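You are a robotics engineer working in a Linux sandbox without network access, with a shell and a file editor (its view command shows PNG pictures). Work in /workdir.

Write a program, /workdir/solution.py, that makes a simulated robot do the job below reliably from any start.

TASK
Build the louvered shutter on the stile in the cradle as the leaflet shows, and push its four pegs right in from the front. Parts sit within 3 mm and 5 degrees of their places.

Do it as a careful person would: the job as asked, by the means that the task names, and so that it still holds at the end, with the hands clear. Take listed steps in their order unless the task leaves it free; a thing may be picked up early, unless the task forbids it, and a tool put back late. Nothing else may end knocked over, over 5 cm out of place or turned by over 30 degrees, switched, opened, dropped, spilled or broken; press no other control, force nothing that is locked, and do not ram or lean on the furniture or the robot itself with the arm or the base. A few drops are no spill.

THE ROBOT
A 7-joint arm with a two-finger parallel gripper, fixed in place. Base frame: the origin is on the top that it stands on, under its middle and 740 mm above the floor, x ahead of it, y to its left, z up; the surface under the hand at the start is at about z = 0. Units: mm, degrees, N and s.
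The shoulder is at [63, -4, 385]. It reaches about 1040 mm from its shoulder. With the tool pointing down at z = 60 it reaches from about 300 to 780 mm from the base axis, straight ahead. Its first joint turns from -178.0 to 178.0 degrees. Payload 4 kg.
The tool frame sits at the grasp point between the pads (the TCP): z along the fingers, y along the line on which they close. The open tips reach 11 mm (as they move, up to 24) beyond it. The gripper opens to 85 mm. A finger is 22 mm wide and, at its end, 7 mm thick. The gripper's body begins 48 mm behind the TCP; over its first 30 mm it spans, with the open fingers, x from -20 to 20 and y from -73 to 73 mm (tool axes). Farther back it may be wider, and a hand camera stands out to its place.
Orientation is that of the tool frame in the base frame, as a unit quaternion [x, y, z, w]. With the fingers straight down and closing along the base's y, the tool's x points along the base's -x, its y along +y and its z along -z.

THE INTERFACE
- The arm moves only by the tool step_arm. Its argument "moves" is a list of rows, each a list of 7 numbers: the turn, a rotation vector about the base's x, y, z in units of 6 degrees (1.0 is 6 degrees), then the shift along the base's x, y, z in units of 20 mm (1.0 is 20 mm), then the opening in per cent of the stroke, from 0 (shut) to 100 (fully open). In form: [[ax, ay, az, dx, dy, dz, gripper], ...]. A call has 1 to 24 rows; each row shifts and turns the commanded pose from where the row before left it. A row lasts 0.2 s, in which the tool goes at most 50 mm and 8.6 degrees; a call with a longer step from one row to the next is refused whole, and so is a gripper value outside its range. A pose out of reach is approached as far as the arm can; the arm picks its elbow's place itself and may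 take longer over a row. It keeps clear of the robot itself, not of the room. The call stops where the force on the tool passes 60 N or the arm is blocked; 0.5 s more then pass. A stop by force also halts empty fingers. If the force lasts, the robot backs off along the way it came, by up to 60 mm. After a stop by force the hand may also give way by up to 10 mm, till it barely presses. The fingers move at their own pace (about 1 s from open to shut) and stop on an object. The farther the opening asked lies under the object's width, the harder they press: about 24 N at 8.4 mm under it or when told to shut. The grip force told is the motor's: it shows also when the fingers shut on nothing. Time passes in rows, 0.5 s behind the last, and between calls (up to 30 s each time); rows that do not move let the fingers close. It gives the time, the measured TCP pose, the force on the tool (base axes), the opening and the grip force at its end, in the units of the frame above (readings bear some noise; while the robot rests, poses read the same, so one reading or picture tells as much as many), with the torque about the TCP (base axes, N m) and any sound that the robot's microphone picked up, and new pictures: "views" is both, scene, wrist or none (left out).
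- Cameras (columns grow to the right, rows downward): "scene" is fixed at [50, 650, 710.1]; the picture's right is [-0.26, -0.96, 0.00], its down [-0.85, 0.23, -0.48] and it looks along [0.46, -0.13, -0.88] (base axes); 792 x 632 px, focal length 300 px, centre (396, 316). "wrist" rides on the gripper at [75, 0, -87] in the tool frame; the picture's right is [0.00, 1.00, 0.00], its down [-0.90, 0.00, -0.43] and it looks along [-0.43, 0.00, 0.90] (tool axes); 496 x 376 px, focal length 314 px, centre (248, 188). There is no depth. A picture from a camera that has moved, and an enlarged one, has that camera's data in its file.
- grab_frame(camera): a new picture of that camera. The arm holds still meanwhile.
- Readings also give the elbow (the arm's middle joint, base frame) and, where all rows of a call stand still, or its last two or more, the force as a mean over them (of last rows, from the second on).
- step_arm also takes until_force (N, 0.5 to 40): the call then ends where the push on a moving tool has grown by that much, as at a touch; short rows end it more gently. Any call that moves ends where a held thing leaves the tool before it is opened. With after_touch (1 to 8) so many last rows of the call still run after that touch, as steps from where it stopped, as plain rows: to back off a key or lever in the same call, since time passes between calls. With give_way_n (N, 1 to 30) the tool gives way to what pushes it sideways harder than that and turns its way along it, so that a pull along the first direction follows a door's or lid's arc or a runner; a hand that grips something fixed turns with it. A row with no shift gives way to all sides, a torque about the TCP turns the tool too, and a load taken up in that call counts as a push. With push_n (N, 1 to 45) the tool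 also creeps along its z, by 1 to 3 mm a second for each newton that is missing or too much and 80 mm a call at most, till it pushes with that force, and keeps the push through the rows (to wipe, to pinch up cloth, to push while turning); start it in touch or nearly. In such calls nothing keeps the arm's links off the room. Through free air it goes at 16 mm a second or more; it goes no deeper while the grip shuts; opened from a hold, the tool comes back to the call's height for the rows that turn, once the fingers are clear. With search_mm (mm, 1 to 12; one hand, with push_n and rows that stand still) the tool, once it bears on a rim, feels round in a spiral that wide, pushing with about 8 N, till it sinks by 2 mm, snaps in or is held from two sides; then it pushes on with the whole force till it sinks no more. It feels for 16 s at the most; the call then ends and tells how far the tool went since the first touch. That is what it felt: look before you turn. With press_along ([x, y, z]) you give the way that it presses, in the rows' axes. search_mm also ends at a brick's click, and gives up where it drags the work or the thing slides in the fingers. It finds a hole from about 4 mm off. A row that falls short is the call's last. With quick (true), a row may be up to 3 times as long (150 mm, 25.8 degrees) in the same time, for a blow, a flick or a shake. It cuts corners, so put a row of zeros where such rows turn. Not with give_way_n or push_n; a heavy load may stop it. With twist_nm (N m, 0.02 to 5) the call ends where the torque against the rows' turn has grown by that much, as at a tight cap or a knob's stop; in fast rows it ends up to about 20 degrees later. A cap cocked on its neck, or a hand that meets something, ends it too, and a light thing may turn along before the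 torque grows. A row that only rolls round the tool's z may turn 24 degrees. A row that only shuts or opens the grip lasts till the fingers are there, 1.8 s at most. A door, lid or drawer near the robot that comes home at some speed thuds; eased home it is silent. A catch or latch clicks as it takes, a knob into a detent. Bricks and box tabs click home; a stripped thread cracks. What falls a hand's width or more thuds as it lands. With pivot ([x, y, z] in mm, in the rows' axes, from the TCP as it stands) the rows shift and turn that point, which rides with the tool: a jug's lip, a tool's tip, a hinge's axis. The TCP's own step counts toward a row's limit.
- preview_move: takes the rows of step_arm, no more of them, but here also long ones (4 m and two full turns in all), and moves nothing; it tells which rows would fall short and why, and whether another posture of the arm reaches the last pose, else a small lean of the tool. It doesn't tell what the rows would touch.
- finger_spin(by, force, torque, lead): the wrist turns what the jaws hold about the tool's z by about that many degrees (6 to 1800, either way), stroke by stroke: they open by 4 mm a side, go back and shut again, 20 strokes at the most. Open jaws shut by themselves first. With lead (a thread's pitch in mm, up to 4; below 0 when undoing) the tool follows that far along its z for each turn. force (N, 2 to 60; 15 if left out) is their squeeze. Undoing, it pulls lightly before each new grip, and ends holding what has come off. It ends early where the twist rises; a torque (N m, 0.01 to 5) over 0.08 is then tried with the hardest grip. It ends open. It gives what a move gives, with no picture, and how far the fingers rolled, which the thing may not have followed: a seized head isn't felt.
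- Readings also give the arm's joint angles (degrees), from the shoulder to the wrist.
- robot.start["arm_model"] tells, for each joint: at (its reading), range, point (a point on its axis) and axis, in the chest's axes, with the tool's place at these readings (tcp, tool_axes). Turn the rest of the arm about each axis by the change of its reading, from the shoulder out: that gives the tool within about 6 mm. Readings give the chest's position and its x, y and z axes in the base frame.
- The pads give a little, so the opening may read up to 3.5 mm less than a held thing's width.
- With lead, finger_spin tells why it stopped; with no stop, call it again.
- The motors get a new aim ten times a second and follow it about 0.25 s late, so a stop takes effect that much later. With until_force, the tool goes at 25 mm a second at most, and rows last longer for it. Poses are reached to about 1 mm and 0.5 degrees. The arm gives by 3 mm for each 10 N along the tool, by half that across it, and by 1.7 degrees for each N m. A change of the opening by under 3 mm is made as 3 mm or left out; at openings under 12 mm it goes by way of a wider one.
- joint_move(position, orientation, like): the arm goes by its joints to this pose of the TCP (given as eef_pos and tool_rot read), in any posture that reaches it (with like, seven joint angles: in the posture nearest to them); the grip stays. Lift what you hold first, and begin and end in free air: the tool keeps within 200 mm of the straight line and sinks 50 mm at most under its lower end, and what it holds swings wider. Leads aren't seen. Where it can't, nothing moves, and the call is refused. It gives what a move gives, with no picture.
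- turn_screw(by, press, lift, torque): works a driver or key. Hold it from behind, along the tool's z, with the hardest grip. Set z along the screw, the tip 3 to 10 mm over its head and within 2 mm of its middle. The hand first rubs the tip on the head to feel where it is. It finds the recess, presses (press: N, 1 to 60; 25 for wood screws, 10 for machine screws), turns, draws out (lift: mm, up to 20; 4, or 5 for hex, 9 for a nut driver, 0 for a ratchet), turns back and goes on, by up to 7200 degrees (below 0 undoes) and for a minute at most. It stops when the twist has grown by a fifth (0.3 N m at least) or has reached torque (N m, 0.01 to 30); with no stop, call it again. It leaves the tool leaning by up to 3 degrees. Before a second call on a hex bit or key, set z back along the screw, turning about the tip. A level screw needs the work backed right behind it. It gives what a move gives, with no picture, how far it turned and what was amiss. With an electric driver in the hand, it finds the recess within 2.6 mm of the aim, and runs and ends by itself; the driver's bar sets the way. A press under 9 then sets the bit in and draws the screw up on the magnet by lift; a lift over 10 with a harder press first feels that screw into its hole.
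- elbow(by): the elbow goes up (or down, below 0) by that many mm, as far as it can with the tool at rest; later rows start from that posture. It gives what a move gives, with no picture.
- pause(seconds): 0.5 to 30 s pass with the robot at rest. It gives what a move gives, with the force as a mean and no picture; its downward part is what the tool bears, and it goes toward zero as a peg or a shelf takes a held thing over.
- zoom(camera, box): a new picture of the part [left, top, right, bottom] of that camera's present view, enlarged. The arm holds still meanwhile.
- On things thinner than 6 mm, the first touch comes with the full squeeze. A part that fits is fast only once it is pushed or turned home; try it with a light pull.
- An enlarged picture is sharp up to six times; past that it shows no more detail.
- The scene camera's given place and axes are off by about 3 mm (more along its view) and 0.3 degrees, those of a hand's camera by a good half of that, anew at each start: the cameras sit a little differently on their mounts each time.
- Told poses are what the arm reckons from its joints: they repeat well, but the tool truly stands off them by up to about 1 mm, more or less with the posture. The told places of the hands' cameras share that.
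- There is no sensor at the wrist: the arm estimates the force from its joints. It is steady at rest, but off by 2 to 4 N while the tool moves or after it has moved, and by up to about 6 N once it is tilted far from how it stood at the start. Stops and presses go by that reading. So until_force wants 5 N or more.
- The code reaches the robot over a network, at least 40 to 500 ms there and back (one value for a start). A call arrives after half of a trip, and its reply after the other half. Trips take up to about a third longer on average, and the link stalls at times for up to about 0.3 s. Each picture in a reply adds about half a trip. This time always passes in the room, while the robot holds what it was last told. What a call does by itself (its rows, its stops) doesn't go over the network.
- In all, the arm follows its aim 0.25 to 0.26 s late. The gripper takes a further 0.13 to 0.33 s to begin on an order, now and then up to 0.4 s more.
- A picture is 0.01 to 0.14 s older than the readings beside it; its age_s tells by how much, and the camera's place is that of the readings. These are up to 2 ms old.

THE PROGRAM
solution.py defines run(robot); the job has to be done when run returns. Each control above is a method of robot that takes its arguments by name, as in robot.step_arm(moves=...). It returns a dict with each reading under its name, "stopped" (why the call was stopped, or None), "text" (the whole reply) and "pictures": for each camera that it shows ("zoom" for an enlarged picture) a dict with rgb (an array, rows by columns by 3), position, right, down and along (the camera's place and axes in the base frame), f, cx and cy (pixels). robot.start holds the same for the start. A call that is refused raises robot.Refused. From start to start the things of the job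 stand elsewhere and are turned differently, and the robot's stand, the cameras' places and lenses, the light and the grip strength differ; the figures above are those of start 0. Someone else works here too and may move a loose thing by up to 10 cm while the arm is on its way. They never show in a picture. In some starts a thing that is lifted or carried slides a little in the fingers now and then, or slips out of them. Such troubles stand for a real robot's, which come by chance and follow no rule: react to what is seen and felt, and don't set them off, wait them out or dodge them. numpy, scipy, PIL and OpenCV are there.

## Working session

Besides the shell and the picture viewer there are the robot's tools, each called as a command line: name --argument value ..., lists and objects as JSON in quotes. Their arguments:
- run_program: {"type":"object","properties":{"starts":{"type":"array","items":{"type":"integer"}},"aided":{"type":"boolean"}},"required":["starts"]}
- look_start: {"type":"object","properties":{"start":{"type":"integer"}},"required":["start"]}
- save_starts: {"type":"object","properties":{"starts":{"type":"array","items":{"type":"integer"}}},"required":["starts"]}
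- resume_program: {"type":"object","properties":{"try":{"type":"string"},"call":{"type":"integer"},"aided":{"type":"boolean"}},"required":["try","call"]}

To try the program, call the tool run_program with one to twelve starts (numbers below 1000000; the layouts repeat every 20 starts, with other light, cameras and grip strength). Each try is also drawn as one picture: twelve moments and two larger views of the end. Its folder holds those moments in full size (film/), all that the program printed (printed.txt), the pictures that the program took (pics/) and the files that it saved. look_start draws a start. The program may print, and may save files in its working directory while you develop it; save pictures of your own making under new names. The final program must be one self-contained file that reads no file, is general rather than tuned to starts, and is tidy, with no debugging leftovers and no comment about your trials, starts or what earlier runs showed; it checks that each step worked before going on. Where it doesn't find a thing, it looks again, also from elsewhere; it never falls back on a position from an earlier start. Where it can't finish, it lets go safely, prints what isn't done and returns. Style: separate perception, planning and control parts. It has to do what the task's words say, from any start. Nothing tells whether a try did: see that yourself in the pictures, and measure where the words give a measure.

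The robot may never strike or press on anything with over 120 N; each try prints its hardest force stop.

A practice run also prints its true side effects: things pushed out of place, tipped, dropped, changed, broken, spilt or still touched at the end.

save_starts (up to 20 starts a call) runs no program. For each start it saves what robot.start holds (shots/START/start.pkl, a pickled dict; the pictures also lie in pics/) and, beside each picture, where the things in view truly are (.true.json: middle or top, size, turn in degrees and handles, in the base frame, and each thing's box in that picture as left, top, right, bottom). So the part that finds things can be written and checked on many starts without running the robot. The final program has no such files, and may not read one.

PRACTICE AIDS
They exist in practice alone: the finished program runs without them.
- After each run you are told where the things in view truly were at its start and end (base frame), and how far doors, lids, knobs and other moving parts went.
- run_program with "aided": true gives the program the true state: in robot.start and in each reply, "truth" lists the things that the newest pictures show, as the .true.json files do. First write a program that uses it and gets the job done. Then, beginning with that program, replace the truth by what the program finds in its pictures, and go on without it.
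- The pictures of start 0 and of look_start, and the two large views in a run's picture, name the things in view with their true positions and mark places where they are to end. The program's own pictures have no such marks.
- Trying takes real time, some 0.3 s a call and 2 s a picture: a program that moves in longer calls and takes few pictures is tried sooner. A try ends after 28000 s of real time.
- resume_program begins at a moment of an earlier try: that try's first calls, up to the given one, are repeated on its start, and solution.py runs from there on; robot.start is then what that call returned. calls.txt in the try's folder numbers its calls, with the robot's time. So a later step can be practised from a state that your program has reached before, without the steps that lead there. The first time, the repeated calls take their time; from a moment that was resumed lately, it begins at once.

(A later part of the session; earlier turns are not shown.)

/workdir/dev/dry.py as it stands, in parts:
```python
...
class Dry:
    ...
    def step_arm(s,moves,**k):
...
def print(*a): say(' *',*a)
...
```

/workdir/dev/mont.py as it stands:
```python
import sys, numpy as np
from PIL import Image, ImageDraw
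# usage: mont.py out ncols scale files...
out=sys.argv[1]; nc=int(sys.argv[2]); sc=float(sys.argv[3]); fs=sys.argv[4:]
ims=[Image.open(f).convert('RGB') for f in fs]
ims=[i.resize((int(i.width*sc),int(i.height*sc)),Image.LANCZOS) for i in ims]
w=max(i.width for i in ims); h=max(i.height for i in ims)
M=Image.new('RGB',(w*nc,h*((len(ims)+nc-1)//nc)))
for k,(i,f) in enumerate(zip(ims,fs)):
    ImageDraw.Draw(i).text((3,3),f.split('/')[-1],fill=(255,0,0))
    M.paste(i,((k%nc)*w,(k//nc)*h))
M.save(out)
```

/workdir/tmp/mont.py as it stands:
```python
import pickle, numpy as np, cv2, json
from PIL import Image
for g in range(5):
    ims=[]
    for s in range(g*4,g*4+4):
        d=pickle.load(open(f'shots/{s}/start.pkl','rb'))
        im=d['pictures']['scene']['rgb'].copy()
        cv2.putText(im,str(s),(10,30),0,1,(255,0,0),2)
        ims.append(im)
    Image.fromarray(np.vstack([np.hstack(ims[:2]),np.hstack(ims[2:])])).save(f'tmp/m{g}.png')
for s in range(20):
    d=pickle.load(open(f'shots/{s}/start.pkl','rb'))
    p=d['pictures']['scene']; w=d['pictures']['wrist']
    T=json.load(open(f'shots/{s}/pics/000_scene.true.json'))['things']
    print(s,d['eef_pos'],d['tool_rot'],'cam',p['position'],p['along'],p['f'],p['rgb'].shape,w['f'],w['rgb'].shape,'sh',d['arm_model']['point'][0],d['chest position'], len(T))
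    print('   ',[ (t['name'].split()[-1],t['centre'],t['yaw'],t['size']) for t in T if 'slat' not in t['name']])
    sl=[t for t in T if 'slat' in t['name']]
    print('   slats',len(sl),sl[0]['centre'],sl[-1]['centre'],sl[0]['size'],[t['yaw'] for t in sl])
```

```bash
cd /workdir; python3 - <<'E'
import re,glob
n=0
for f in sorted(glob.glob('runs/0[23][0-9]_start*/log.txt')):
    if int(f[5:8])<27 or f[5:8] in('028','029','037','038'): continue
    n+=1
    for l in open(f):
        m=re.search(r'fit held (\w+).*?\[([^\]]*)\] rv \[([^\]]*)\] sup ([\d.]+)',l)
        if m:
            p=[float(x) for x in m[2].split()]; r=[float(x) for x in m[3].split()]
            if max(map(abs,r))>4 or max(map(abs,p))>6: print(f[5:-8],l.strip()[:120])
print(n)
E
```

```text
027_start21 [66 163] fit held slat [-0.84  1.03 -5.09] rv [0.   4.15 0.05] sup 1.00 end 1.00 n 46
027_start27 [484 920] fit held upper stile [ 0.94  0.5  -0.79] rv [-0.22 -4.44 -0.41] sup 0.87 end 0.21 n 104
030_start30 [645 1406] fit held peg [-1.68  0.63  0.57] rv [ 0.28 -4.2   0.46] sup 0.85 end 0.81 n 39
030_start31 [139 335] fit held slat [-1.56 -0.86 -2.38] rv [0.97 4.63 0.1 ] sup 1.00 end 1.00 n 68
030_start31 [272 633] fit held slat [-0.89 -0.58 -4.33] rv [0.09 4.31 0.05] sup 1.00 end 1.00 n 44
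030_start31 [539 1244] fit held peg [ 8.9   0.43 -2.51] rv [ -0.12 -17.62  -0.93] sup 1.00 end 1.00 n 44
030_start31 [546 1255] fit held peg [-1.31  0.14 -0.56] rv [-0.1  20.81  0.44] sup 0.90 end 0.88 n 36
030_start32 [657 1600] fit held peg [1.76 1.24 1.22] rv [-0.04 -7.07  0.41] sup 0.96 end 1.00 n 53
030_start33 [549 1018] fit held peg [ 0.83 -0.08  0.12] rv [-0.02 -4.7   0.04] sup 0.96 end 1.00 n 48
030_start34 [64 151] fit held rail [ 7.63 -0.   -0.92] rv [-0.35 -0.4  -0.13] sup 0.98 end 0.94 n 96
030_start34 [468 978] fit held upper stile [-0.    0.35 -6.49] rv [-0.2   3.95  0.07] sup 0.98 end 1.00 n 58
030_start34 [623 1296] fit held peg [ 1.2  -0.69  1.74] rv [ 0.11 -7.43 -0.39] sup 0.87 end 0.96 n 45
030_start36 [486 1044] fit held peg [2.19 0.18 1.61] rv [ 0.   -4.66  0.33] sup 0.96 end 0.96 n 49
031_start38 [309 654] fit held slat [ -4.82  -1.13 -23.74] rv [-0.5  22.37  0.08] sup 1.00 end 1.00 n 97
031_start38 [425 917] fit held slat [  3.79  -1.03 -17.  ] rv [-0.59 11.52 -0.28] sup 0.76 end 0.30 n 50
031_start42 [193 426] fit held slat [-3.04  1.14 -3.16] rv [-0.11  4.24 -0.14] sup 1.00 end 1.00 n 68
031_start46 [142 308] fit held slat [-0.42 -0.5  -3.53] rv [-0.01  4.09 -0.03] sup 1.00 end 1.00 n 51
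031_start46 [202 411] fit held slat [-0.52 -0.6  -4.76] rv [ 0.14  4.25 -0.04] sup 1.00 end 1.00 n 47
031_start46 [326 650] fit held slat [ -3.17  -1.49 -25.77] rv [-0.25 19.2  -0.17] sup 0.71 end 0.23 n 67
031_start46 [561 1074] fit held peg [-5.88 -0.33  5.43] rv [0.07 4.98 0.02] sup 0.88 end 0.77 n 35
031_start46 [569 1083] fit held peg [-5.54 -0.06  1.22] rv [-0.03  4.21 -0.11] sup 0.95 end 0.90 n 35
031_start46 [576 1090] fit held peg [ 1.98 -0.13 -2.34] rv [ -0.17 -17.42  -0.06] sup 0.53 end 0.62 n 23
031_start46 [583 1098] fit held peg [-2.62 -0.01  0.68] rv [ 0.02 21.9   0.02] sup 0.32 end 0.65 n 11
031_start46 [588 1106] fit held peg [-1.35 -0.    0.35] rv [ 0.07 21.69 -0.02] sup 0.32 end 0.65 n 11
035_start38 [178 394] fit held slat [ -4.28  -0.1  -23.61] rv [-0.03 24.84 -0.01] sup 0.90 end 1.00 n 56
035_start38 [245 509] fit held slat [ -0.83  -0.61 -12.78] rv [ 0.18 16.93  0.05] sup 0.99 end 0.98 n 94
035_start41 [147 323] fit held slat [-0.44  0.52 -2.44] rv [-0.16  4.3   0.13] sup 1.00 end 1.00 n 68
035_start41 [197 407] fit held slat [ -1.82  -0.39 -24.18] rv [ 0.49 26.65  0.25] sup 0.82 end 0.63 n 79
035_start41 [641 1330] fit held peg [0.02 1.02 1.23] rv [-0.19 -5.59  0.3 ] sup 0.96 end 1.00 n 47
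035_start41 [798 1632] fit held peg [-2.27 -0.   -8.23] rv [-0.12 34.33  0.06] sup 1.00 end 1.00 n 8
035_start41 [837 1710] fit held peg [ 0.28 -0.92 -0.24] rv [-0.23 -4.15 -1.05] sup 0.88 end 1.00 n 36
035_start44 [631 1245] fit held peg [-6.27  0.   -4.34] rv [-0.07 26.42  0.04] sup 1.00 end 1.00 n 8
035_start44 [638 1254] fit held peg [ 5.78 -0.02 -5.83] rv [ 0.03 12.07  0.02] sup 0.90 end 0.83 n 35
035_start44 [645 1262] fit held peg [ 5.32  0.39 13.66] rv [ -0.03 -38.55   0.59] sup 0.57 end 0.71 n 24
035_start45 [563 1304] fit held peg [ 0.89 -0.59  0.22] rv [ 0.16 -4.49  0.41] sup 0.94 end 0.98 n 66
035_start48 [999 2027] fit held peg [  4.49  -0.   -14.01] rv [-0.15 32.15  0.08] sup 1.00 end 1.00 n 12
035_start48 [1039 2107] fit held peg [ 2.1  -0.45 -2.18] rv [ 0.06 -5.29 -0.3 ] sup 0.83 end 0.91 n 34
035_start50 [1033 2131] fit held peg [-2.23 -0.   -8.86] rv [-0.08 34.51  0.04] sup 1.00 end 1.00 n 8
036_start54 [536 1104] fit held peg [2.48 1.33 1.12] rv [-0.12 -4.17  0.53] sup 0.94 end 0.96 n 48
036_start54 [550 1133] fit held peg [-6.97  0.29  2.26] rv [ 0.03 -2.36  0.19] sup 0.94 end 1.00 n 34
036_start55 [281 568] fit held slat [  6.09  -1.24 -16.86] rv [ 1.    7.84 -0.38] sup 1.00 end 1.00 n 65
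036_start55 [533 1100] fit held slat [  6.93  -1.34 -16.4 ] rv [ 0.22  8.27 -0.3 ] sup 1.00 end 1.00 n 66
036_start56 [455 932] fit held slat [-14.7   -0.18  -0.76] rv [ 0.28  0.36 -0.23] sup 0.38 end 0.75 n 23
036_start56 [461 947] fit held slat [ -0.47  -1.65 -30.98] rv [-0.06 17.83 -0.21] sup 1.00 end 1.00 n 101
036_start56 [627 1268] fit held peg [1.37 0.39 1.37] rv [ 0.01 -4.09 -0.21] sup 0.96 end 1.00 n 48
036_start59 [154 324] fit held slat [ 0.37  0.05 -2.66] rv [0.09 4.52 0.04] sup 1.00 end 1.00 n 68
036_start59 [204 412] fit held slat [ -0.39  -0.79 -12.22] rv [ 0.22 16.32 -0.04] sup 1.00 end 1.00 n 96
039_start63 [296 570] fit held slat [-19.31  -0.22 -21.98] rv [-0.15 26.82 -0.09] sup 0.43 end 0.72 n 36
039_start63 [301 583] fit held slat [ -1.13   0.81 -36.51] rv [ 0.13 29.54  0.3 ] sup 0.99 end 1.00 n 87
039_start65 [373 765] fit held slat [ 0.17  0.88 -4.02] rv [ 0.08  4.34 -0.06] sup 1.00 end 1.00 n 51
039_start66 [327 613] fit held slat [-10.49  -1.86 -23.22] rv [-0.25 21.92  0.07] sup 1.00 end 1.00 n 58
039_start67 [132 297] fit held slat [ 1.75  0.48 -2.43] rv [-0.12  4.12 -0.11] sup 0.95 end 0.95 n 88
039_start67 [151 324] fit held slat [-0.6   1.63 -4.07] rv [-0.07  4.36 -0.01] sup 1.00 end 1.00 n 53
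039_start67 [334 657] fit held slat [ 1.89 -1.   -2.77] rv [0.18 4.03 0.01] sup 1.00 end 1.00 n 69
039_start76 [560 1136] fit held peg [ 9.94  0.57 -4.36] rv [  0.01 -22.01   0.55] sup 0.85 end 1.00 n 50
55
```

```bash
cd /workdir; awk '/===== peg 4/{p=1} p' runs/039_start67/log.txt | grep -v " jm \|REFUSED" | cut -c1-200 | head -70
```

```text
[552 1063] ===== peg 4
[557 1074] fit lying peg [ 1.3  -0.08  0.  ] rv [0.   0.   0.94] sup 0.96 end 1.00 n 80
[558 1076] feel -0.4 err [ 0.2 -0.3 -0.9] F [-0.1  0.6  1.6] T [-0.23, -0.08, 0.24]
[559 1078] opening 0 -> 45.9 grip 27.7
[564 1088] fit held peg [0.19 0.34 0.25] rv [-0.86 -0.02 -0.17] sup 0.97 end 0.91 n 64
[566 1092] STOP stopped in row 11: the held thing left the tool; the commanded pose is now the measured one F [-1.6, -1.8, 4.6]
[566 1092] PRINT peg 4: the peg slipped out of the fingers
[570 1102] SOUND heard: thud, thud
[586 1135] stray peg [316. 575.   0.] 3 None
[593 1150] fit lying peg [-2.67 -0.49 -1.7 ] rv [ 0.14 -0.2  -0.2 ] sup 0.90 end 0.94 n 54
[593 1150] stray peg [114.  56.  10.] 3 ('[134.99  41.87  16.08] rv [-20.01 -78.05 -42.59]', array([ 0.03, -0.28,  0.96]), array([-0.75,  0.63,  0.2 ]))
[593 1150] survey [('peg', [135.0, 42.0, 16.0])] missing []
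[593 1150] turnplan peg 0 None
[593 1150] dragplan peg None
[593 1150] PRINT peg 4: no way to take the peg
[613 1198] stray peg [135.  42.   0.] 3 None
[635 1251] fit lying peg [-0.04  0.6  -0.08] rv [-0.1  -0.09 -1.  ] sup 0.81 end 1.00 n 22
[635 1251] stray peg [135.  42.   0.] 3 ('[153.8   77.01  85.33] rv [19.85  4.31 40.88]', array([0.76, 0.65, 0.05]), array([ 0.18, -0.29,  0.94]))
[635 1251] survey [('peg', [154.0, 77.0, 85.0])] missing []
[635 1251] turnplan peg 0 None
[635 1251] dragplan peg None
[635 1251] PRINT peg 4: no way to take the peg
[655 1295] stray peg [154.  77.   0.] 3 None
[677 1349] fit lying peg [-0.04  0.    0.12] rv [ 0.06  0.01 -0.01] sup 1.00 end 1.00 n 84
[677 1349] stray peg [154.  77.   0.] 3 ('[133.85  32.99  45.99] rv [-13.79 -59.85 -23.02]', array([ 0.44, -0.21,  0.87]), array([-0.79,  0.38,  0.49]))
[677 1349] survey [('peg', [134.0, 33.0, 46.0])] missing []
[677 1349] turnplan peg 0 None
[677 1349] dragplan peg None
[677 1349] PRINT peg 4: no way to take the peg
[697 1395] stray peg [134.  33.   0.] 3 None
[719 1459] stray peg [134.  33.   0.] 3 None
[719 1459] survey [] missing ['peg']
[719 1459] PRINT peg 4: no peg is to be seen
[723 1473] STOP stopped in row 10: the arm was blocked (arm near the robot's body); the commanded pose is now the measured one F [0.2, 1.4, 3.3]
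[741 1507] stray peg [134.  33.   0.] 3 None
[763 1566] fit lying peg [-0.14  4.65 -0.16] rv [-0.63  0.73  0.95] sup 0.62 end 0.51 n 114
[763 1566] stray peg [134.  33.   0.] 3 ('[98.4  40.65 28.15] rv [-93.19 -13.41 136.57]', array([-0.35,  0.29, -0.89]), array([-0.93,  0.01,  0.37]))
[763 1566] survey [('peg', [98.0, 41.0, 28.0])] missing []
[763 1566] turnplan peg 0 None
[763 1566] dragplan peg None
[763 1566] PRINT peg 4: no way to take the peg
[783 1611] stray peg [98. 41.  0.] 3 None
[805 1666] stray peg [98. 41.  0.] 3 None
[805 1666] survey [] missing ['peg']
[805 1666] PRINT peg 4: no peg is to be seen
[825 1714] fit lying peg [ 1.53  2.85 -0.02] rv [0.02 0.15 1.95] sup 0.66 end 0.51 n 114
[825 1714] stray peg [98. 41.  0.] 3 ('[104.99  37.96  48.94] rv [-92.44 -10.07 141.43]', array([-0.39,  0.22, -0.89]), array([-0.92,  0.  ,  0.4 ]))
[825 1714] survey [('peg', [105.0, 38.0, 49.0])] missing []
[825 1714] turnplan peg 0 None
[825 1714] dragplan peg None
[825 1714] PRINT peg 4: no way to take the peg
[845 1761] stray peg [105.  38.   0.] 3 None
[867 1816] fit lying peg [-2.28 -0.02  1.53] rv [ 0.1  -0.03  0.14] sup 0.96 end 0.93 n 52
[867 1816] stray peg [105.  38.   0.] 3 ('[153.72  25.17 185.64] rv [  0.    -0.   118.61]', array([-0.48,  0.88,  0.  ]), array([-0., -0.,  1.]))
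[867 1816] survey [('peg', [154.0, 25.0, 186.0])] missing []
[867 1816] turnplan peg 0 None
[867 1816] dragplan peg None
[867 1816] PRINT peg 4: no way to take the peg
[887 1860] stray peg [154.  25.   0.] 3 None
[909 1916] stray peg [154.  25.   0.] 3 None
[909 1916] survey [] missing ['peg']
[909 1916] PRINT peg 4: no peg is to be seen
[909 1916] PRINT FAILED at peg 4
[912 1931] PRINT calls 912 time 1931.2
```

View /workdir/runs/039_start67/film.png

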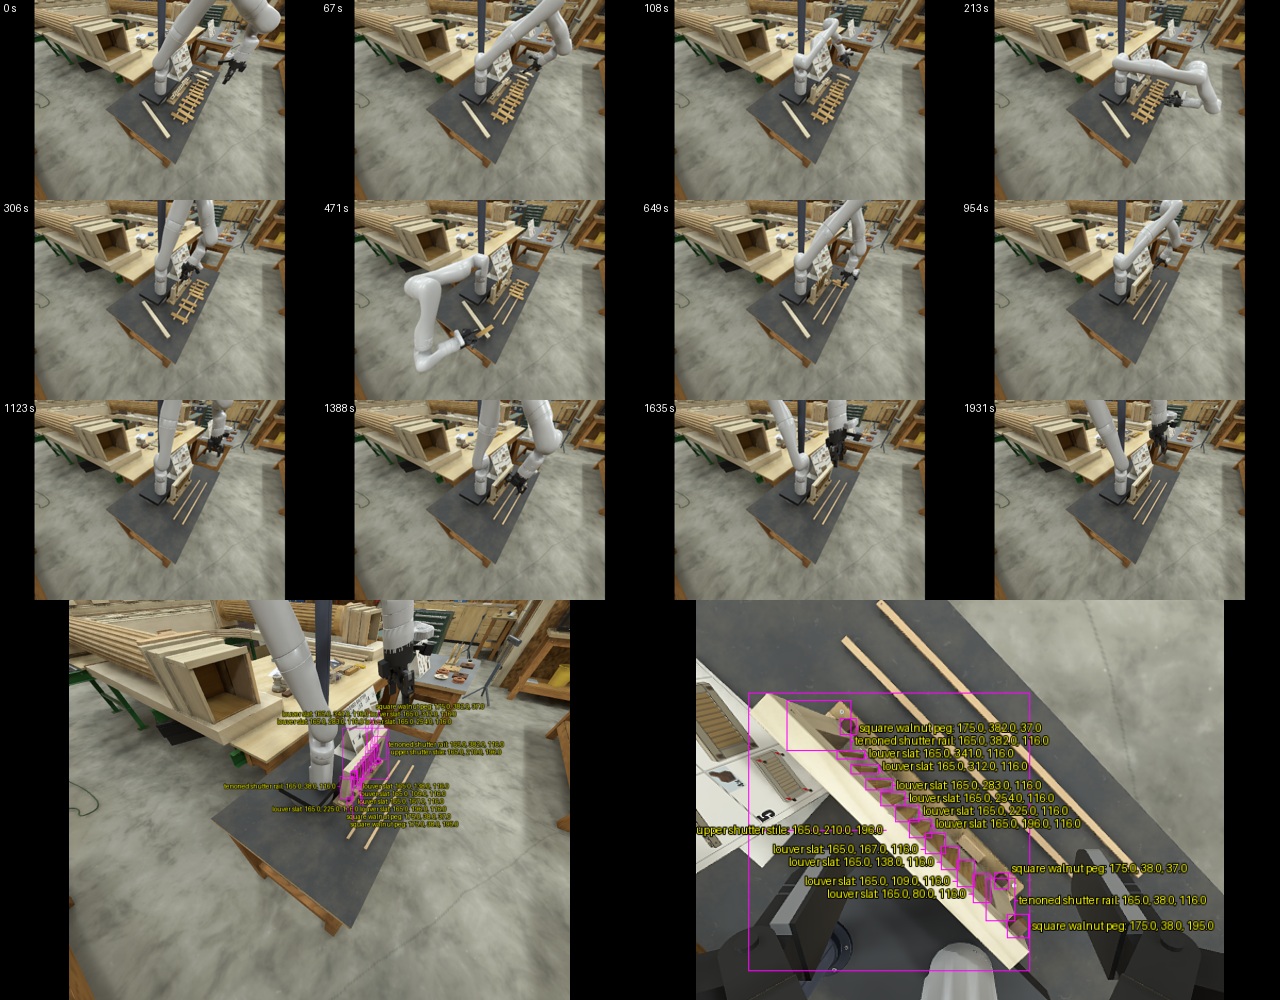

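```bash
cd /workdir/runs/039_start67; python3 ../../dev/mont.py ../../tmp/m.png 2 1 f557_lying_peg.jpg f564_held_peg.jpg; python3 - <<'E'
import sys; sys.path.insert(0,'/workdir/dev')
import pickle, numpy as np
d=pickle.load(open('ck_fail566.pkl','rb'))
print(d['aim'][0].round(), d['aim'][1].round(2)); print(d['stile'][0]); print(d['outline'].round(2))
d=pickle.load(open('ck_peg4.pkl','rb')); print([(n,p[0].round(),p[1][:,0].round(2)) for n,p in d['loose']])
E
sed -n 555,572p calls.txt
```

```text
[314. 563.  26.] [[-0.89  0.4  -0.22]
 [ 0.39  0.91  0.1 ]
 [ 0.24 -0.   -0.97]]
[165.55667955 210.32677631  35.64938625]
[[-3.7000e-01 -9.3000e-01 -1.6067e+02]
 [-1.0000e+00  0.0000e+00 -1.0000e+02]
 [-9.9000e-01  1.1000e-01 -1.1043e+02]
 [-1.3000e-01  9.9000e-01 -7.0383e+02]
 [-9.2000e-01  3.9000e-01 -1.5742e+02]
 [ 1.0000e+00  4.0000e-02 -4.1768e+02]
 [ 4.0000e-02  1.0000e+00 -7.3960e+02]
 [-9.5000e-01 -3.2000e-01 -1.2649e+02]
 [-4.9000e-01 -8.7000e-01 -1.5741e+02]
 [ 1.0000e+00 -4.0000e-02 -4.1031e+02]
 [ 9.9000e-01 -1.0000e-01 -4.0983e+02]
 [ 9.3000e-01 -3.7000e-01 -4.0322e+02]
 [ 9.4000e-01 -3.5000e-01 -4.0009e+02]
 [ 1.0000e+00  0.0000e+00 -4.0967e+02]
 [ 1.0000e+00  0.0000e+00 -4.1012e+02]
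 [ 3.8000e-01  9.3000e-01 -7.5560e+02]
 [ 3.4000e-01  9.4000e-01 -7.5122e+02]]
[('peg', array([175., 725.,   8.]), array([-1.  ,  0.04,  0.  ]))]
555 1076.5 s step_arm
556 1078.4 s step_arm
557 1079.9 s step_arm
558 1081.1 s step_arm
559 1086.9 s joint_move
560 1087.9 s step_arm
561 1088.0 s grab_frame
562 1088.9 s step_arm
563 1091.9 s step_arm
564 1093.0 s step_arm
565 1096.6 s joint_move
566 1101.6 s step_arm
567 1102.4 s step_arm
568 1102.5 s grab_frame
569 1105.8 s joint_move
570 1109.0 s joint_move
571 1109.1 s grab_frame
572 1112.2 s joint_move
```

View /workdir/tmp/m.png

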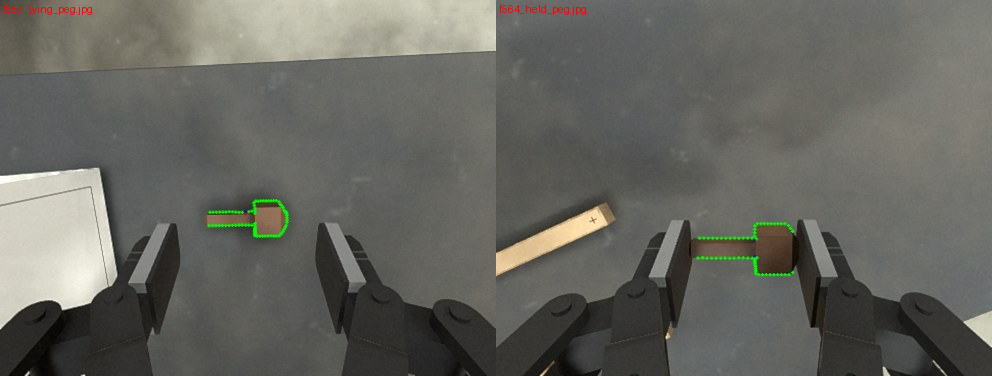

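resume_program --try "039_start67" --call 564

```text
start 67: the program ran to its end; ended at 1098 s after 1 calls; force stops 0; side effects: shutter peg3 is still touched; picture: runs/043_start67/film.png
truly, at the start (base frame, mm): upper shutter stile middle [141.0, -212.0, 18.0], turned 159.0 degrees; tenoned shutter rail middle [273.0, 545.0, 15.0], turned 84.0 degrees; tenoned shutter rail middle [301.0, 649.0, 15.0], turned 85.0 degrees; louver slat middle [308.0, -90.0, 15.0], turned 93.0 degrees; louver slat middle [335.0, -30.0, 15.0], turned 84.0 degrees; louver slat middle [318.0, 30.0, 15.0], turned 90.0 degrees; louver slat middle [311.0, 100.0, 15.0], turned 90.0 degrees; louver slat middle [327.0, 153.0, 15.0], turned 88.0 degrees; louver slat middle [335.0, 219.0, 15.0], turned 90.0 degrees; louver slat middle [316.0, 269.0, 15.0], turned 91.0 degrees; louver slat middle [304.0, 322.0, 15.0], turned 86.0 degrees; louver slat middle [308.0, 387.0, 15.0], turned 94.0 degrees; louver slat middle [320.0, 462.0, 15.0], turned 83.0 degrees; square walnut peg middle [153.0, 473.0, 8.0], turned 103.0 degrees; square walnut peg middle [141.0, 539.0, 8.0], turned 87.0 degrees; square walnut peg middle [144.0, 607.0, 8.0], turned -40.0 degrees
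truly, at the end (base frame, mm): upper shutter stile middle [165.0, 210.0, 196.0], turned -90.0 degrees; tenoned shutter rail middle [165.0, 38.0, 116.0], turned -90.0 degrees; tenoned shutter rail middle [165.0, 382.0, 116.0], turned 90.0 degrees; louver slat middle [165.0, 137.0, 116.0], turned -55.0 degrees; louver slat middle [165.0, 108.0, 116.0], turned 125.0 degrees; louver slat middle [165.0, 167.0, 116.0], turned 125.0 degrees; louver slat middle [165.0, 195.0, 116.0], turned -55.0 degrees; louver slat middle [165.0, 225.0, 116.0], turned 125.0 degrees; louver slat middle [165.0, 253.0, 116.0], turned -55.0 degrees; louver slat middle [165.0, 283.0, 116.0], turned -55.0 degrees; louver slat middle [165.0, 312.0, 116.0], turned 125.0 degrees; louver slat middle [165.0, 341.0, 116.0], turned -55.0 degrees; square walnut peg middle [175.0, 38.0, 37.0], turned 90.0 degrees; square walnut peg middle [175.0, 382.0, 37.0], turned 90.0 degrees; square walnut peg middle [175.0, 38.0, 195.0], turned 90.0 degrees; square walnut peg middle [311.0, 565.0, 58.0], turned 156.0 degrees
[313.9, 563.6, 74.4] [0.205, 0.971, 0.024, -0.12] [59.6, 63.9, 1.9, 64.6, -19.2, 55.2, 109.1] [-1.2, -1.9, 0.1]
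[313.6, 563.6, 75.2] [0.205, 0.971, 0.025, -0.12] [59.5, 63.7, 1.9, 64.7, -19.2, 55.0, 109.1] [0.3, 0.3, 1.4]
```

```bash
cd /workdir; grep -n "^def \|^class " src/c_view.py | tr '\n' ' '; sed -n '/^def fit_held/,/^def fit_placed/p; /^def settled/,/^def /p; /^def stray_spots/,/^def right_way_round/p' src/c_view.py src/b_parts.py
```

```text
8:class View: 66:class EdgeMatches: 124:def robust(misses, worth=60): 129:class Fit: 169:def calibrate(views, stile): 187:def ramp(values, low, high): 191:def colour_map(rgb, colour, table): 212:def table_colour(view): 220:class Plan: 263:def find_lower_stile(view, centre, robot_place): 275:def find_leaflet(views, table, stile): 281:def fit_lying(views, kind, guess, ground, reaches=(4.0, 2.0, 0.8)): 292:def fit_held(views, held, tool, obstacles): 310:def fit_placed(views, part, obstacles): 316:def is_in_place(views, part, obstacles): 321:def wood_share(view, slat, table): 328:def peg_gap(views, seat, stile, obstacles): 338:def find_parts(views, kind, count, table, centre, ground, hidden): 356:def stray_spots(views, kind, table, centre, known, overhang): 367:class Silhouettes: 420:def right_way_round(views, part, obstacles): 427:def find_stray(views, kind, table, spot, known, ground): def fit_held(views, held, tool, obstacles):
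    """The fit of a held part, which can slide and turn only in the plane of the pads.

    The long stile shows too little of its ends to tell a slide along it, and glare can make a peg faint.
    """
    closing = np.abs(held.pose.R[1]) > 0.5
    play, slides = (0.2, [0]) if held.kind is UPPER_STILE else (3, [0, 9, -9, 18, -18])
    freedom = (*np.where(closing, 0.3, [play, 2, 2]), *np.where(closing, 3, 0.45))
    fits, contrast = [], 2.0 if held.kind is PEG else 4.0
    for slide, swing in itertools.product(slides, (0, 4, -4, 8, -8, 13, -13, 19, -19, 26, -26, 34, -34)):
        guess = tool @ held.pose.shifted(slide * held.pose.x * [1, 0, 1]).turned(swing * EY, 8 * EZ)
        fits.append(Fit(views, held.kind, guess, freedom, (4.0, 1.5, 0.7), obstacles, contrast=contrast))
        best = max(fits, key=lambda fit: fit.merit * (1.2 if fit is fits[0] else 1))
        if best.support > 0.8 and best.end_support > 0.55:
            break
    return best


def fit_placed(views, part, obstacles):
def stray_spots(views, kind, table, centre, known, overhang):
    """Scores and places near the table where the kind's colour shows with no known solid to explain it."""
    reach, width = max(6.0, kind.half[0] / 2), 0.7 * kind.half[1]
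    patch, spots = Pattern(kind.pattern.colour, [], [(-reach, reach, -width, width)], [], kind.pattern.cell), []
    for level in (10, 45):
        plan = Plan(views, patch, table, level, centre, 660, known.grown(3))
        plan.likeness[overhang(plan.points) > 70] = -0.5
        spots += [(score, pose.p) for score, pose in plan.candidates(0.12, 300)]
    return spots


class Silhouettes:
    """Where some views show a kind's colour round a spot (1) and where they don't (-1).

    They tell nothing (0) where a known solid shows, or a stretch of that colour too broad for a part.
    """

    def __init__(self, views, kind, table, known, spot):
        self.views, self.kind, self.spot, self.maps = views, kind, spot, []
        for view in views:
            colour = colour_map(view.rgb, kind.pattern.colour, table)
            size = int((kind.width + 45) * view.f / np.linalg.norm(view.camera.p - spot))
            broad = cv2.morphologyEx((colour > 0.3).astype(np.uint8), cv2.MORPH_OPEN, np.ones((size, size)))
            narrow = 1 - cv2.dilate(broad, np.ones((9, 9)))
            self.maps.append(view.clear * view.free_of(known.grown(1.5)) * narrow * (2 * colour - 1))

    def _votes(self, points):
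        """Each view's value at a 2-D array of points."""
        pixels = [view.project(points) for view in self.views]
        return np.array([view.sample(values, where) * view.inside(where)
                         for view, values, where in zip(self.views, self.maps, pixels)])

    def cover(self, places, axes):
        """For each pose, the area of the kind's colour that the part would cover, less that of other colours."""
        points = self.kind.solid.skin(self.kind.length / 9) * 0.9
        points = places[:, None] + points @ axes.transpose(0, 2, 1)
        votes = np.where(points[..., 2] < -1, -1, self._votes(points)).mean(axis=2)
        faces = np.prod(self.kind.half) / self.kind.half
        areas = [np.abs(np.einsum("ij,ijk->ik", unit(view.camera.p - places), axes)) @ faces for view in self.views]
        return (votes * areas).sum(axis=0)

    def poses(self):
        """Poses near the spot that match the silhouettes, from trying many and varying the best; one is level."""
        spot, length, random = self.spot, self.kind.length, np.random.default_rng(0)
        ticks = np.linspace(-1, 1, 70) * (0.7 * length + 50)
        grid = np.stack(np.meshgrid(spot[0] + ticks, spot[1] + ticks, np.arange(3, 150, 5)), axis=-1)
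        votes = self._votes(grid.reshape(len(ticks), -1, 3)).reshape(len(self.views), -1)
        hull = grid.reshape(-1, 3)[(votes.min(axis=0) > -0.3) & (votes.sum(axis=0) > 1.2)]
        if len(hull) < 10:
            return []
        first, second = hull[random.integers(len(hull), size=(2, 3000))]
        along = unit(second - first + random.normal(size=first.shape))
        across = unit(np.cross(along, random.normal(size=first.shape)))
        places, axes = (first + second) / 2, np.stack([along, across, np.cross(along, across)], axis=2)
        for spread in np.geomspace(length / 12, 0.7, 14):
            best = np.repeat(np.argsort(-self.cover(places, axes))[:100], 15)
            steps = spread * random.normal(size=(len(best), 6)) * random.random((len(best), 1))
            places = places[best] + steps[:, :3]
            axes = axes[best] @ Rotation.from_rotvec(2 * steps[:, 3:] / [self.kind.width, length, length]).as_matrix()
        poses = [Pose(places[i], axes[i]) for i in np.argsort(-self.cover(places, axes))[:60:20]]
        level = np.array([turn(angle * EZ) for angle in range(0, 360, 10)])
        return poses + [Pose(poses[0].p, level[self.cover(np.tile(poses[0].p, (len(level), 1)), level).argmax()])]


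def right_way_round(views, part, obstacles):
def settled(kind, pose, ground):
    """The pose in which a part rests on the ground's solids when laid at this place and bearing."""
    level = Pose(pose.p * [1, 1, 0], turn(bearing(pose.x) * EZ))
    points = kind.underside
    inset = points - np.clip(points, -3.0, 3.0)
    lifts = ground.near(level.p, 220).top_under(level(inset), 70.0) - points[:, 2]
    planes = ConvexHull(np.vstack([np.column_stack([points[:, :2], lifts]), -100 * EZ])).equations
    planes = planes[planes[:, 2] > 0.01]
    heights = -planes[:, 3] / planes[:, 2]
    best = np.argmin(heights - 0.1 * planes[:, 2])
    return level @ Pose(heights[best] * EZ, axes_from(planes[best, :3], np.cross(planes[best, :3], EX)))
```

```bash
cd /workdir; sed -n '/^def right_way_round/,$p' src/c_view.py; sed -n '/^class Part/,/^def /p' src/b_parts.py; sed -n '/^class Fit/,/^def calibrate/p' src/c_view.py; grep -h "opening 0 ->" runs/03[69]_*/log.txt | awk '{print $6}' | sort -n | uniq -c | head -5; cat dev/sall.py; cat dev/inject.py
```

```text
def right_way_round(views, part, obstacles):
    """The part's pose, or that after a half turn about its length if the views show it so."""
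    poses = [part.pose, part.pose @ quarter_turns(2)]
    fits = [Fit(views, part.kind, pose, (1, 2, 2, 2, 1, 1), obstacles=obstacles) for pose in poses]
    return poses[np.argmax([fit.merit for fit in fits])]


def find_stray(views, kind, table, spot, known, ground):
    """A part near a spot that is not one of the known solids, however it lies, or None."""
    silhouettes = Silhouettes(views, kind, table, known, spot)

    def best_fit(guesses):
        fits = [Fit(views, kind, guess, (4, 4, 4, 10, 3, 3), (5.0, 2.5, 1.2, 0.8), ground) for guess in guesses]
        covers = silhouettes.cover(*(np.array(values) for values in zip(*((fit.pose.p, fit.pose.R) for fit in fits))))
        return max((fit for fit, cover in zip(fits, covers) if cover >= min(0.5 * covers.max(), covers.max())),
                   key=lambda fit: fit.merit)

    poses = silhouettes.poses()
    if not poses:
        return None
    poses += [Pose(pose.p, axes_from(np.cross(pose.x, np.cross(EZ, pose.x)), np.cross(EZ, pose.x))) for pose in poses]
    sides = [quarter_turns(count) for count in range(4 // len(kind.alike))]
    fit = best_fit(pose @ side for pose in poses for side in sides)
    for _ in range(2):
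        pose = max((fit.pose @ quarter_turns(count) for count in kind.alike), key=lambda pose: pose.z[2])
        beside = [pose.shifted(shift * pose.y) for shift in np.linspace(-1, 1, 7) * kind.half[1]]
        fit = best_fit(beside + [settled(kind, guess, ground) for guess in beside] + [pose @ side for side in sides[1:]]
                       + [pose.shifted(shift * pose.x) for shift in np.linspace(-1, 1, 12) * kind.length / 7])
    if fit.support < 0.5:
        return None
    pose = max((fit.pose @ quarter_turns(count) for count in kind.alike), key=lambda pose: pose.z[2])
    return Part(kind, fit_lying(views, kind, pose, ground, (2.5, 1.5, 0.8)).pose, stray=True)


class Part:
    """A part of some kind at a pose. A `stray` one was dropped or moved, and may lie on others."""

    def __init__(self, kind, pose, stray=False):
        self.kind, self.pose, self.stray = kind, pose, stray

    @property
    def solid(self):
        return self.kind.solid.at(self.pose)

    @property
    def side(self):
        """The number of quarter turns about the part's length that brings its z nearest to straight up."""
        return int(np.argmax([(self.pose @ quarter_turns(count)).z[2] for count in range(4)]))

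    def stances(self):
        """The poses that describe this part equally well, with the same side up."""
        return [self.pose, self.pose.reversed()] if self.kind.pattern.reversible else [self.pose]

    def lies_like(self, pose, slack):
        """Whether both ends of the part are that near to where they would be at the pose."""
        probes = np.array([[1, 1, 0], [-1, -1, 0]]) * [self.kind.length / 2, self.kind.half[1], 0]
        return any(np.abs(stance(probes) - pose(probes)).max() < slack for stance in self.stances())


def on_table(kind, pose):
class Fit:
    """A part's pose, refined from a guess until its outline lies on the pictures' edges.

    `freedom` gives, for the part's three shifts and three turns, how far the guess may be
    off; zero holds that coordinate. `support` is the share of the visible outline that
    ends up on an edge, `end_support` that of its crosswise edges, and `count` the number
    of points that do.
    """

    def __init__(self, views, kind, guess, freedom, reaches=(4.0, 2.0, 0.8), obstacles=Solid(), **look):
        freedom = np.asarray(freedom, float)
        free, change = freedom > 0, np.zeros(6)
        self.pose, self.support, self.end_support, self.count = guess, 0.0, 0.0, 0
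        for reach in reaches:
            self.matches = [EdgeMatches(view, kind, self.pose, reach, obstacles, **look) for view in views]
            if sum(len(m.found) for m in self.matches) < 8:
                return
            noise = np.concatenate([np.maximum(0.4, 0.15 * reach * m.scale) for m in self.matches])

            def residuals(values):
                change[free] = values
                pose = guess.nudged(change)
                misses = np.concatenate([m.misses(pose) for m in self.matches])
                return np.concatenate([robust(misses / noise), values / freedom[free]])

            change[free] = least_squares(residuals, change[free], x_scale=freedom[free], max_nfev=20, ftol=1e-4).x
            self.pose = guess.nudged(change)
        self.close = [np.abs(m.misses(self.pose)) < np.maximum(0.9, 0.43 * reaches[-1] * m.scale)
                      for m in self.matches]
        along = np.concatenate([m.outline.along[close, 0] for m, close in zip(self.matches, self.close)])
        expected = np.concatenate([m.expected.along[:, 0] for m in self.matches])
        self.count, self.support = len(along), len(along) / len(expected)
        self.end_support = (np.sum(np.abs(along) < 0.5) + 2) / (np.sum(np.abs(expected) < 0.5) + 2)

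    @property
    def merit(self):
        """A measure by which to choose between fits to the same pictures."""
        return self.count * self.support * (1 + self.end_support)


def calibrate(views, stile):
     20 15.8
      4 15.9
     48 16.0
      6 16.1
      5 29.9
# usage: sall.py part(0/1) : old vs new find_stray on the saved cases
exec(open('/workdir/dev/sd.py').read())
old={}; src=open('/workdir/tmp/src_036/c_view.py').read(); G=dict(globals()); exec(src,G)
files=sorted(f for f in glob.glob('/workdir/runs/0*/stray*.pkl') if f.split('/')[3][:3]>="035")
def q(V,r,ground):
    if not r: return 'None'.ljust(52)
    f=Fit(V,r.kind,r.pose,(.01,.01,.01,.01,.01,.01),(0.8,),ground); return '%s s%d roll%3.0f %.2f %.2f %4d'%(r.pose.p.round().astype(int),r.side,np.degrees(np.arcsin(abs((r.pose@quarter_turns(r.side)).y[2]))),f.support,f.end_support,f.count)
n=0
for f in files:
    try: V,kind,table,spot,known,ground=load_stray(f)
    except Exception as e: continue
    a=G['find_stray'](V,kind,table,spot,known,ground); t=time.time(); b=find_stray(V,kind,table,spot,known,ground); t=time.time()-t; n+=1
    if bool(a)!=bool(b) or (a and not (a.lies_like(b.pose,1.5) or Part(kind,a.pose.reversed()).lies_like(b.pose,1.5) or np.linalg.norm(a.pose.p-b.pose.p)<1)):
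        print(f[14:-4],kind.name[:5],q(V,a,ground),'|',q(V,b,ground),'%.0fs'%t,flush=True)
print(n,'cases')
# practice only: open the fingers at a random moment of a carry
class Inj: count=None; active=False; rng=None
def _drop(arm,poses):
    Inj.count=None; k=int(Inj.rng.integers(len(poses))); name=arm.held.kind.name; held=arm.held; arm.held=None
    stops=[arm.aim,*poses[max(0,k-20):k+2]] if k<=20 else [arm.aim,*poses[:22]]
    stops+= [stops[-1]]*0
    rows=[arm._row(*p) for p in zip(stops,stops[1:])]
    for r in rows[-2:]: r[6]=min(100,(arm.held_width+14)/0.85)
    log('INJECT',name,'at',B.world.stile.local(stops[-1].p).round())
    arm._note(arm.robot.step_arm(moves=rows),stops); arm.move(arm.aim); arm.set_opening(0); B.world.lose(Part(held.kind,arm.pose@held.pose))
    raise Setback(f'the {name} slipped out of the fingers (injected)')
def _due(arm):
    if Inj.count is None or arm.held is None or not Inj.active: return False
    Inj.count-=1; return Inj.count<0
_follow,_swing,_travel,_take2=Arm.follow,Arm._swing,Arm.travel,Porter.take
def follow(s,poses,**o):
    if not o and _due(s): _drop(s,poses)
    return _follow(s,poses,**o)
def swing(s,pose,joints):
    if _due(s): _drop(s,straight(s.aim,pose,35,7) if np.abs(joints-s.joints).max()<25 else [q for a,b in zip([s.aim]+[p for p,_ in s.planner.kinematics.sweep(s.joints,joints)],[p for p,_ in s.planner.kinematics.sweep(s.joints,joints)]) for q in straight(a,b,45,8)])
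    return _swing(s,pose,joints)
def travel(s,*a):
    Inj.active=True
    try: return _travel(s,*a)
    finally:
        Inj.active=False
        if s.held is not None: Inj.count=None
def take(s,pick):
    if Inj.rng is None: Inj.rng=np.random.default_rng(SEED+int(abs(s.world.stile.p[0]*7+s.world.stile.p[1]*13)))
    ok=_take2(s,pick)
    Inj.count=int(Inj.rng.integers(3)) if ok and Inj.rng.random()<PDROP[pick.part.kind.name]*(0.5 if pick.part.stray else 1) else None
    return ok
Arm.follow,Arm._swing,Arm.travel,Porter.take=follow,swing,travel,take
```

```bash
cd /workdir; cp -r src tmp/src_039; cat dev/ed.py; cat dev/sd.py; sed -n '/def top_under/,/def /p' src/a_base.py; sed -n '/^def on_table/,/^def settled/p' src/b_parts.py; cat > solution.py <<'E'
def run(robot):
    r=robot.start
    print(r.get('width'),r.get('grip_force'),r.get('stopped'))
    for i in range(3):
        r=robot.step_arm(moves=[[0,0,0,0,0,0,0]])
        print(r.get('time'),r.get('width'),r.get('grip_force'),r.get('stopped'))
E
```

```text
def sub(path,old,new):
    path='/workdir/'+path; s=open(path).read(); assert s.count(old)==1,(path,old[:60],s.count(old)); open(path,'w').write(s.replace(old,new))
exec(open('/workdir/dev/st.py').read())
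def load_stray(f):
    d=pickle.load(open(f,'rb')); V=[]
    for rgb,cam,fl,c,clear in d['views']:
        cam=Pose(*cam); v=View(dict(rgb=rgb,position=cam.p,along=cam.z,down=cam.y,f=fl,cx=c[0],cy=c[1])); v.clear=clear.astype(np.float32); V.append(v)
    return V,KINDS[d['kind']],d['table'],d['spot'],Solid(*d['known']),Solid(*d['ground'])
def draw_solid(im,v,solid,col=(255,0,0)):
    for cs in solid.corners():
        px=v.project(cs)
        for i in range(8):
            for b in (1,2,4):
                if not i&b: cv2.line(im,tuple(np.round((px[i]-0.5)*16).astype(int)),tuple(np.round((px[i|b]-0.5)*16).astype(int)),col,1,cv2.LINE_AA,4)
    return im
    def top_under(self, points, ceiling):
        """The height of the solid's top, or of the table, at each point's place."""
        ground = points * [1, 1, 0]
        return ceiling * (1 - self._free_share(ground + ceiling * EZ, ground))

    def corners(self):
def on_table(kind, pose):
    """The pose moved up or down until the part touches the table."""
    return pose.shifted(-pose(kind.skin)[:, 2].min() * EZ)


def settled(kind, pose, ground):
```

resume_program --try "039_start67" --call 563

```text
start 67: the program ran to its end; ended at 1099 s after 3 calls; force stops 0; side effects: shutter peg3 is still touched; picture: runs/044_start67/film.png
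truly, at the start (base frame, mm): upper shutter stile middle [141.0, -212.0, 18.0], turned 159.0 degrees; tenoned shutter rail middle [273.0, 545.0, 15.0], turned 84.0 degrees; tenoned shutter rail middle [301.0, 649.0, 15.0], turned 85.0 degrees; louver slat middle [308.0, -90.0, 15.0], turned 93.0 degrees; louver slat middle [335.0, -30.0, 15.0], turned 84.0 degrees; louver slat middle [318.0, 30.0, 15.0], turned 90.0 degrees; louver slat middle [311.0, 100.0, 15.0], turned 90.0 degrees; louver slat middle [327.0, 153.0, 15.0], turned 88.0 degrees; louver slat middle [335.0, 219.0, 15.0], turned 90.0 degrees; louver slat middle [316.0, 269.0, 15.0], turned 91.0 degrees; louver slat middle [304.0, 322.0, 15.0], turned 86.0 degrees; louver slat middle [308.0, 387.0, 15.0], turned 94.0 degrees; louver slat middle [320.0, 462.0, 15.0], turned 83.0 degrees; square walnut peg middle [153.0, 473.0, 8.0], turned 103.0 degrees; square walnut peg middle [141.0, 539.0, 8.0], turned 87.0 degrees; square walnut peg middle [144.0, 607.0, 8.0], turned -40.0 degrees
truly, at the end (base frame, mm): upper shutter stile middle [165.0, 210.0, 196.0], turned -90.0 degrees; tenoned shutter rail middle [165.0, 38.0, 116.0], turned -90.0 degrees; tenoned shutter rail middle [165.0, 382.0, 116.0], turned 90.0 degrees; louver slat middle [165.0, 137.0, 116.0], turned -55.0 degrees; louver slat middle [165.0, 108.0, 116.0], turned 125.0 degrees; louver slat middle [165.0, 167.0, 116.0], turned 125.0 degrees; louver slat middle [165.0, 195.0, 116.0], turned -55.0 degrees; louver slat middle [165.0, 225.0, 116.0], turned 125.0 degrees; louver slat middle [165.0, 253.0, 116.0], turned -55.0 degrees; louver slat middle [165.0, 283.0, 116.0], turned -55.0 degrees; louver slat middle [165.0, 312.0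, 116.0], turned 125.0 degrees; louver slat middle [165.0, 341.0, 116.0], turned -55.0 degrees; square walnut peg middle [175.0, 38.0, 37.0], turned 90.0 degrees; square walnut peg middle [175.0, 382.0, 37.0], turned 90.0 degrees; square walnut peg middle [175.0, 38.0, 195.0], turned 90.0 degrees; square walnut peg middle [311.0, 565.0, 8.0], turned 156.0 degrees
45.9 28.3 None
1097.2 45.9 28.1 None
1098.0 45.9 28.0 None
1098.9 45.9 27.5 None
```

resume_program --try "039_start63" --call 250

```text
start 63: the program ran to its end; ended at 465 s after 3 calls; force stops 0; side effects: shutter slat5 is still touched; picture: runs/045_start63/film.png
truly, at the start (base frame, mm): upper shutter stile middle [178.0, -327.0, 18.0], turned 125.0 degrees; tenoned shutter rail middle [766.0, 123.0, 15.0], turned 53.0 degrees; tenoned shutter rail middle [856.0, 204.0, 15.0], turned 37.0 degrees; louver slat middle [323.0, -341.0, 15.0], turned 40.0 degrees; louver slat middle [331.0, -231.0, 12.0], turned 39.0 degrees; louver slat middle [435.0, -255.0, 15.0], turned 44.0 degrees; louver slat middle [466.0, -182.0, 15.0], turned 46.0 degrees; louver slat middle [508.0, -154.0, 15.0], turned 44.0 degrees; louver slat middle [536.0, -110.0, 15.0], turned 45.0 degrees; louver slat middle [593.0, -77.0, 15.0], turned 37.0 degrees; louver slat middle [637.0, -24.0, 15.0], turned 49.0 degrees; louver slat middle [690.0, 7.0, 15.0], turned 48.0 degrees; louver slat middle [706.0, 68.0, 15.0], turned 43.0 degrees; square walnut peg middle [635.0, 197.0, 8.0], turned 51.0 degrees; square walnut peg middle [580.0, 289.0, 8.0], turned 87.0 degrees; square walnut peg middle [649.0, 326.0, 8.0], turned 45.0 degrees
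truly, at the end (base frame, mm): upper shutter stile middle [178.0, -327.0, 18.0], turned 125.0 degrees; tenoned shutter rail middle [320.0, -125.0, 116.0], turned 46.0 degrees; tenoned shutter rail middle [563.0, 118.0, 116.0], turned 45.0 degrees; louver slat middle [349.0, -96.0, 116.0], turned -100.0 degrees; louver slat middle [390.0, -55.0, 116.0], turned -100.0 degrees; louver slat middle [372.0, -76.0, 116.0], turned -100.0 degrees; louver slat middle [411.0, -34.0, 116.0], turned -100.0 degrees; louver slat middle [432.0, -14.0, 116.0], turned -100.0 degrees; louver slat middle [535.0, -110.0, 15.0], turned 45.0 degrees; louver slat middle [593.0, -77.0, 15.0], turned 37.0 degrees; louver slat middle [637.0, -24.0, 15.0], turned 49.0 degrees; louver slat middle [690.0, 7.0, 15.0], turned 48.0 degrees; square walnut peg middle [580.0, 289.0, 8.0], turned 87.0 degrees; square walnut peg middle [649.0, 326.0, 8.0], turned 45.0 degrees; lower shutter stile middle [442.0, -4.0, 36.0], turned 45.0 degrees; leaflet middle [419.0, 360.0, 133.0], turned 48.0 degrees
32.0 36.6 None
463.6 32.0 37.0 None
464.4 32.0 37.0 None
465.1 32.0 37.0 None
```

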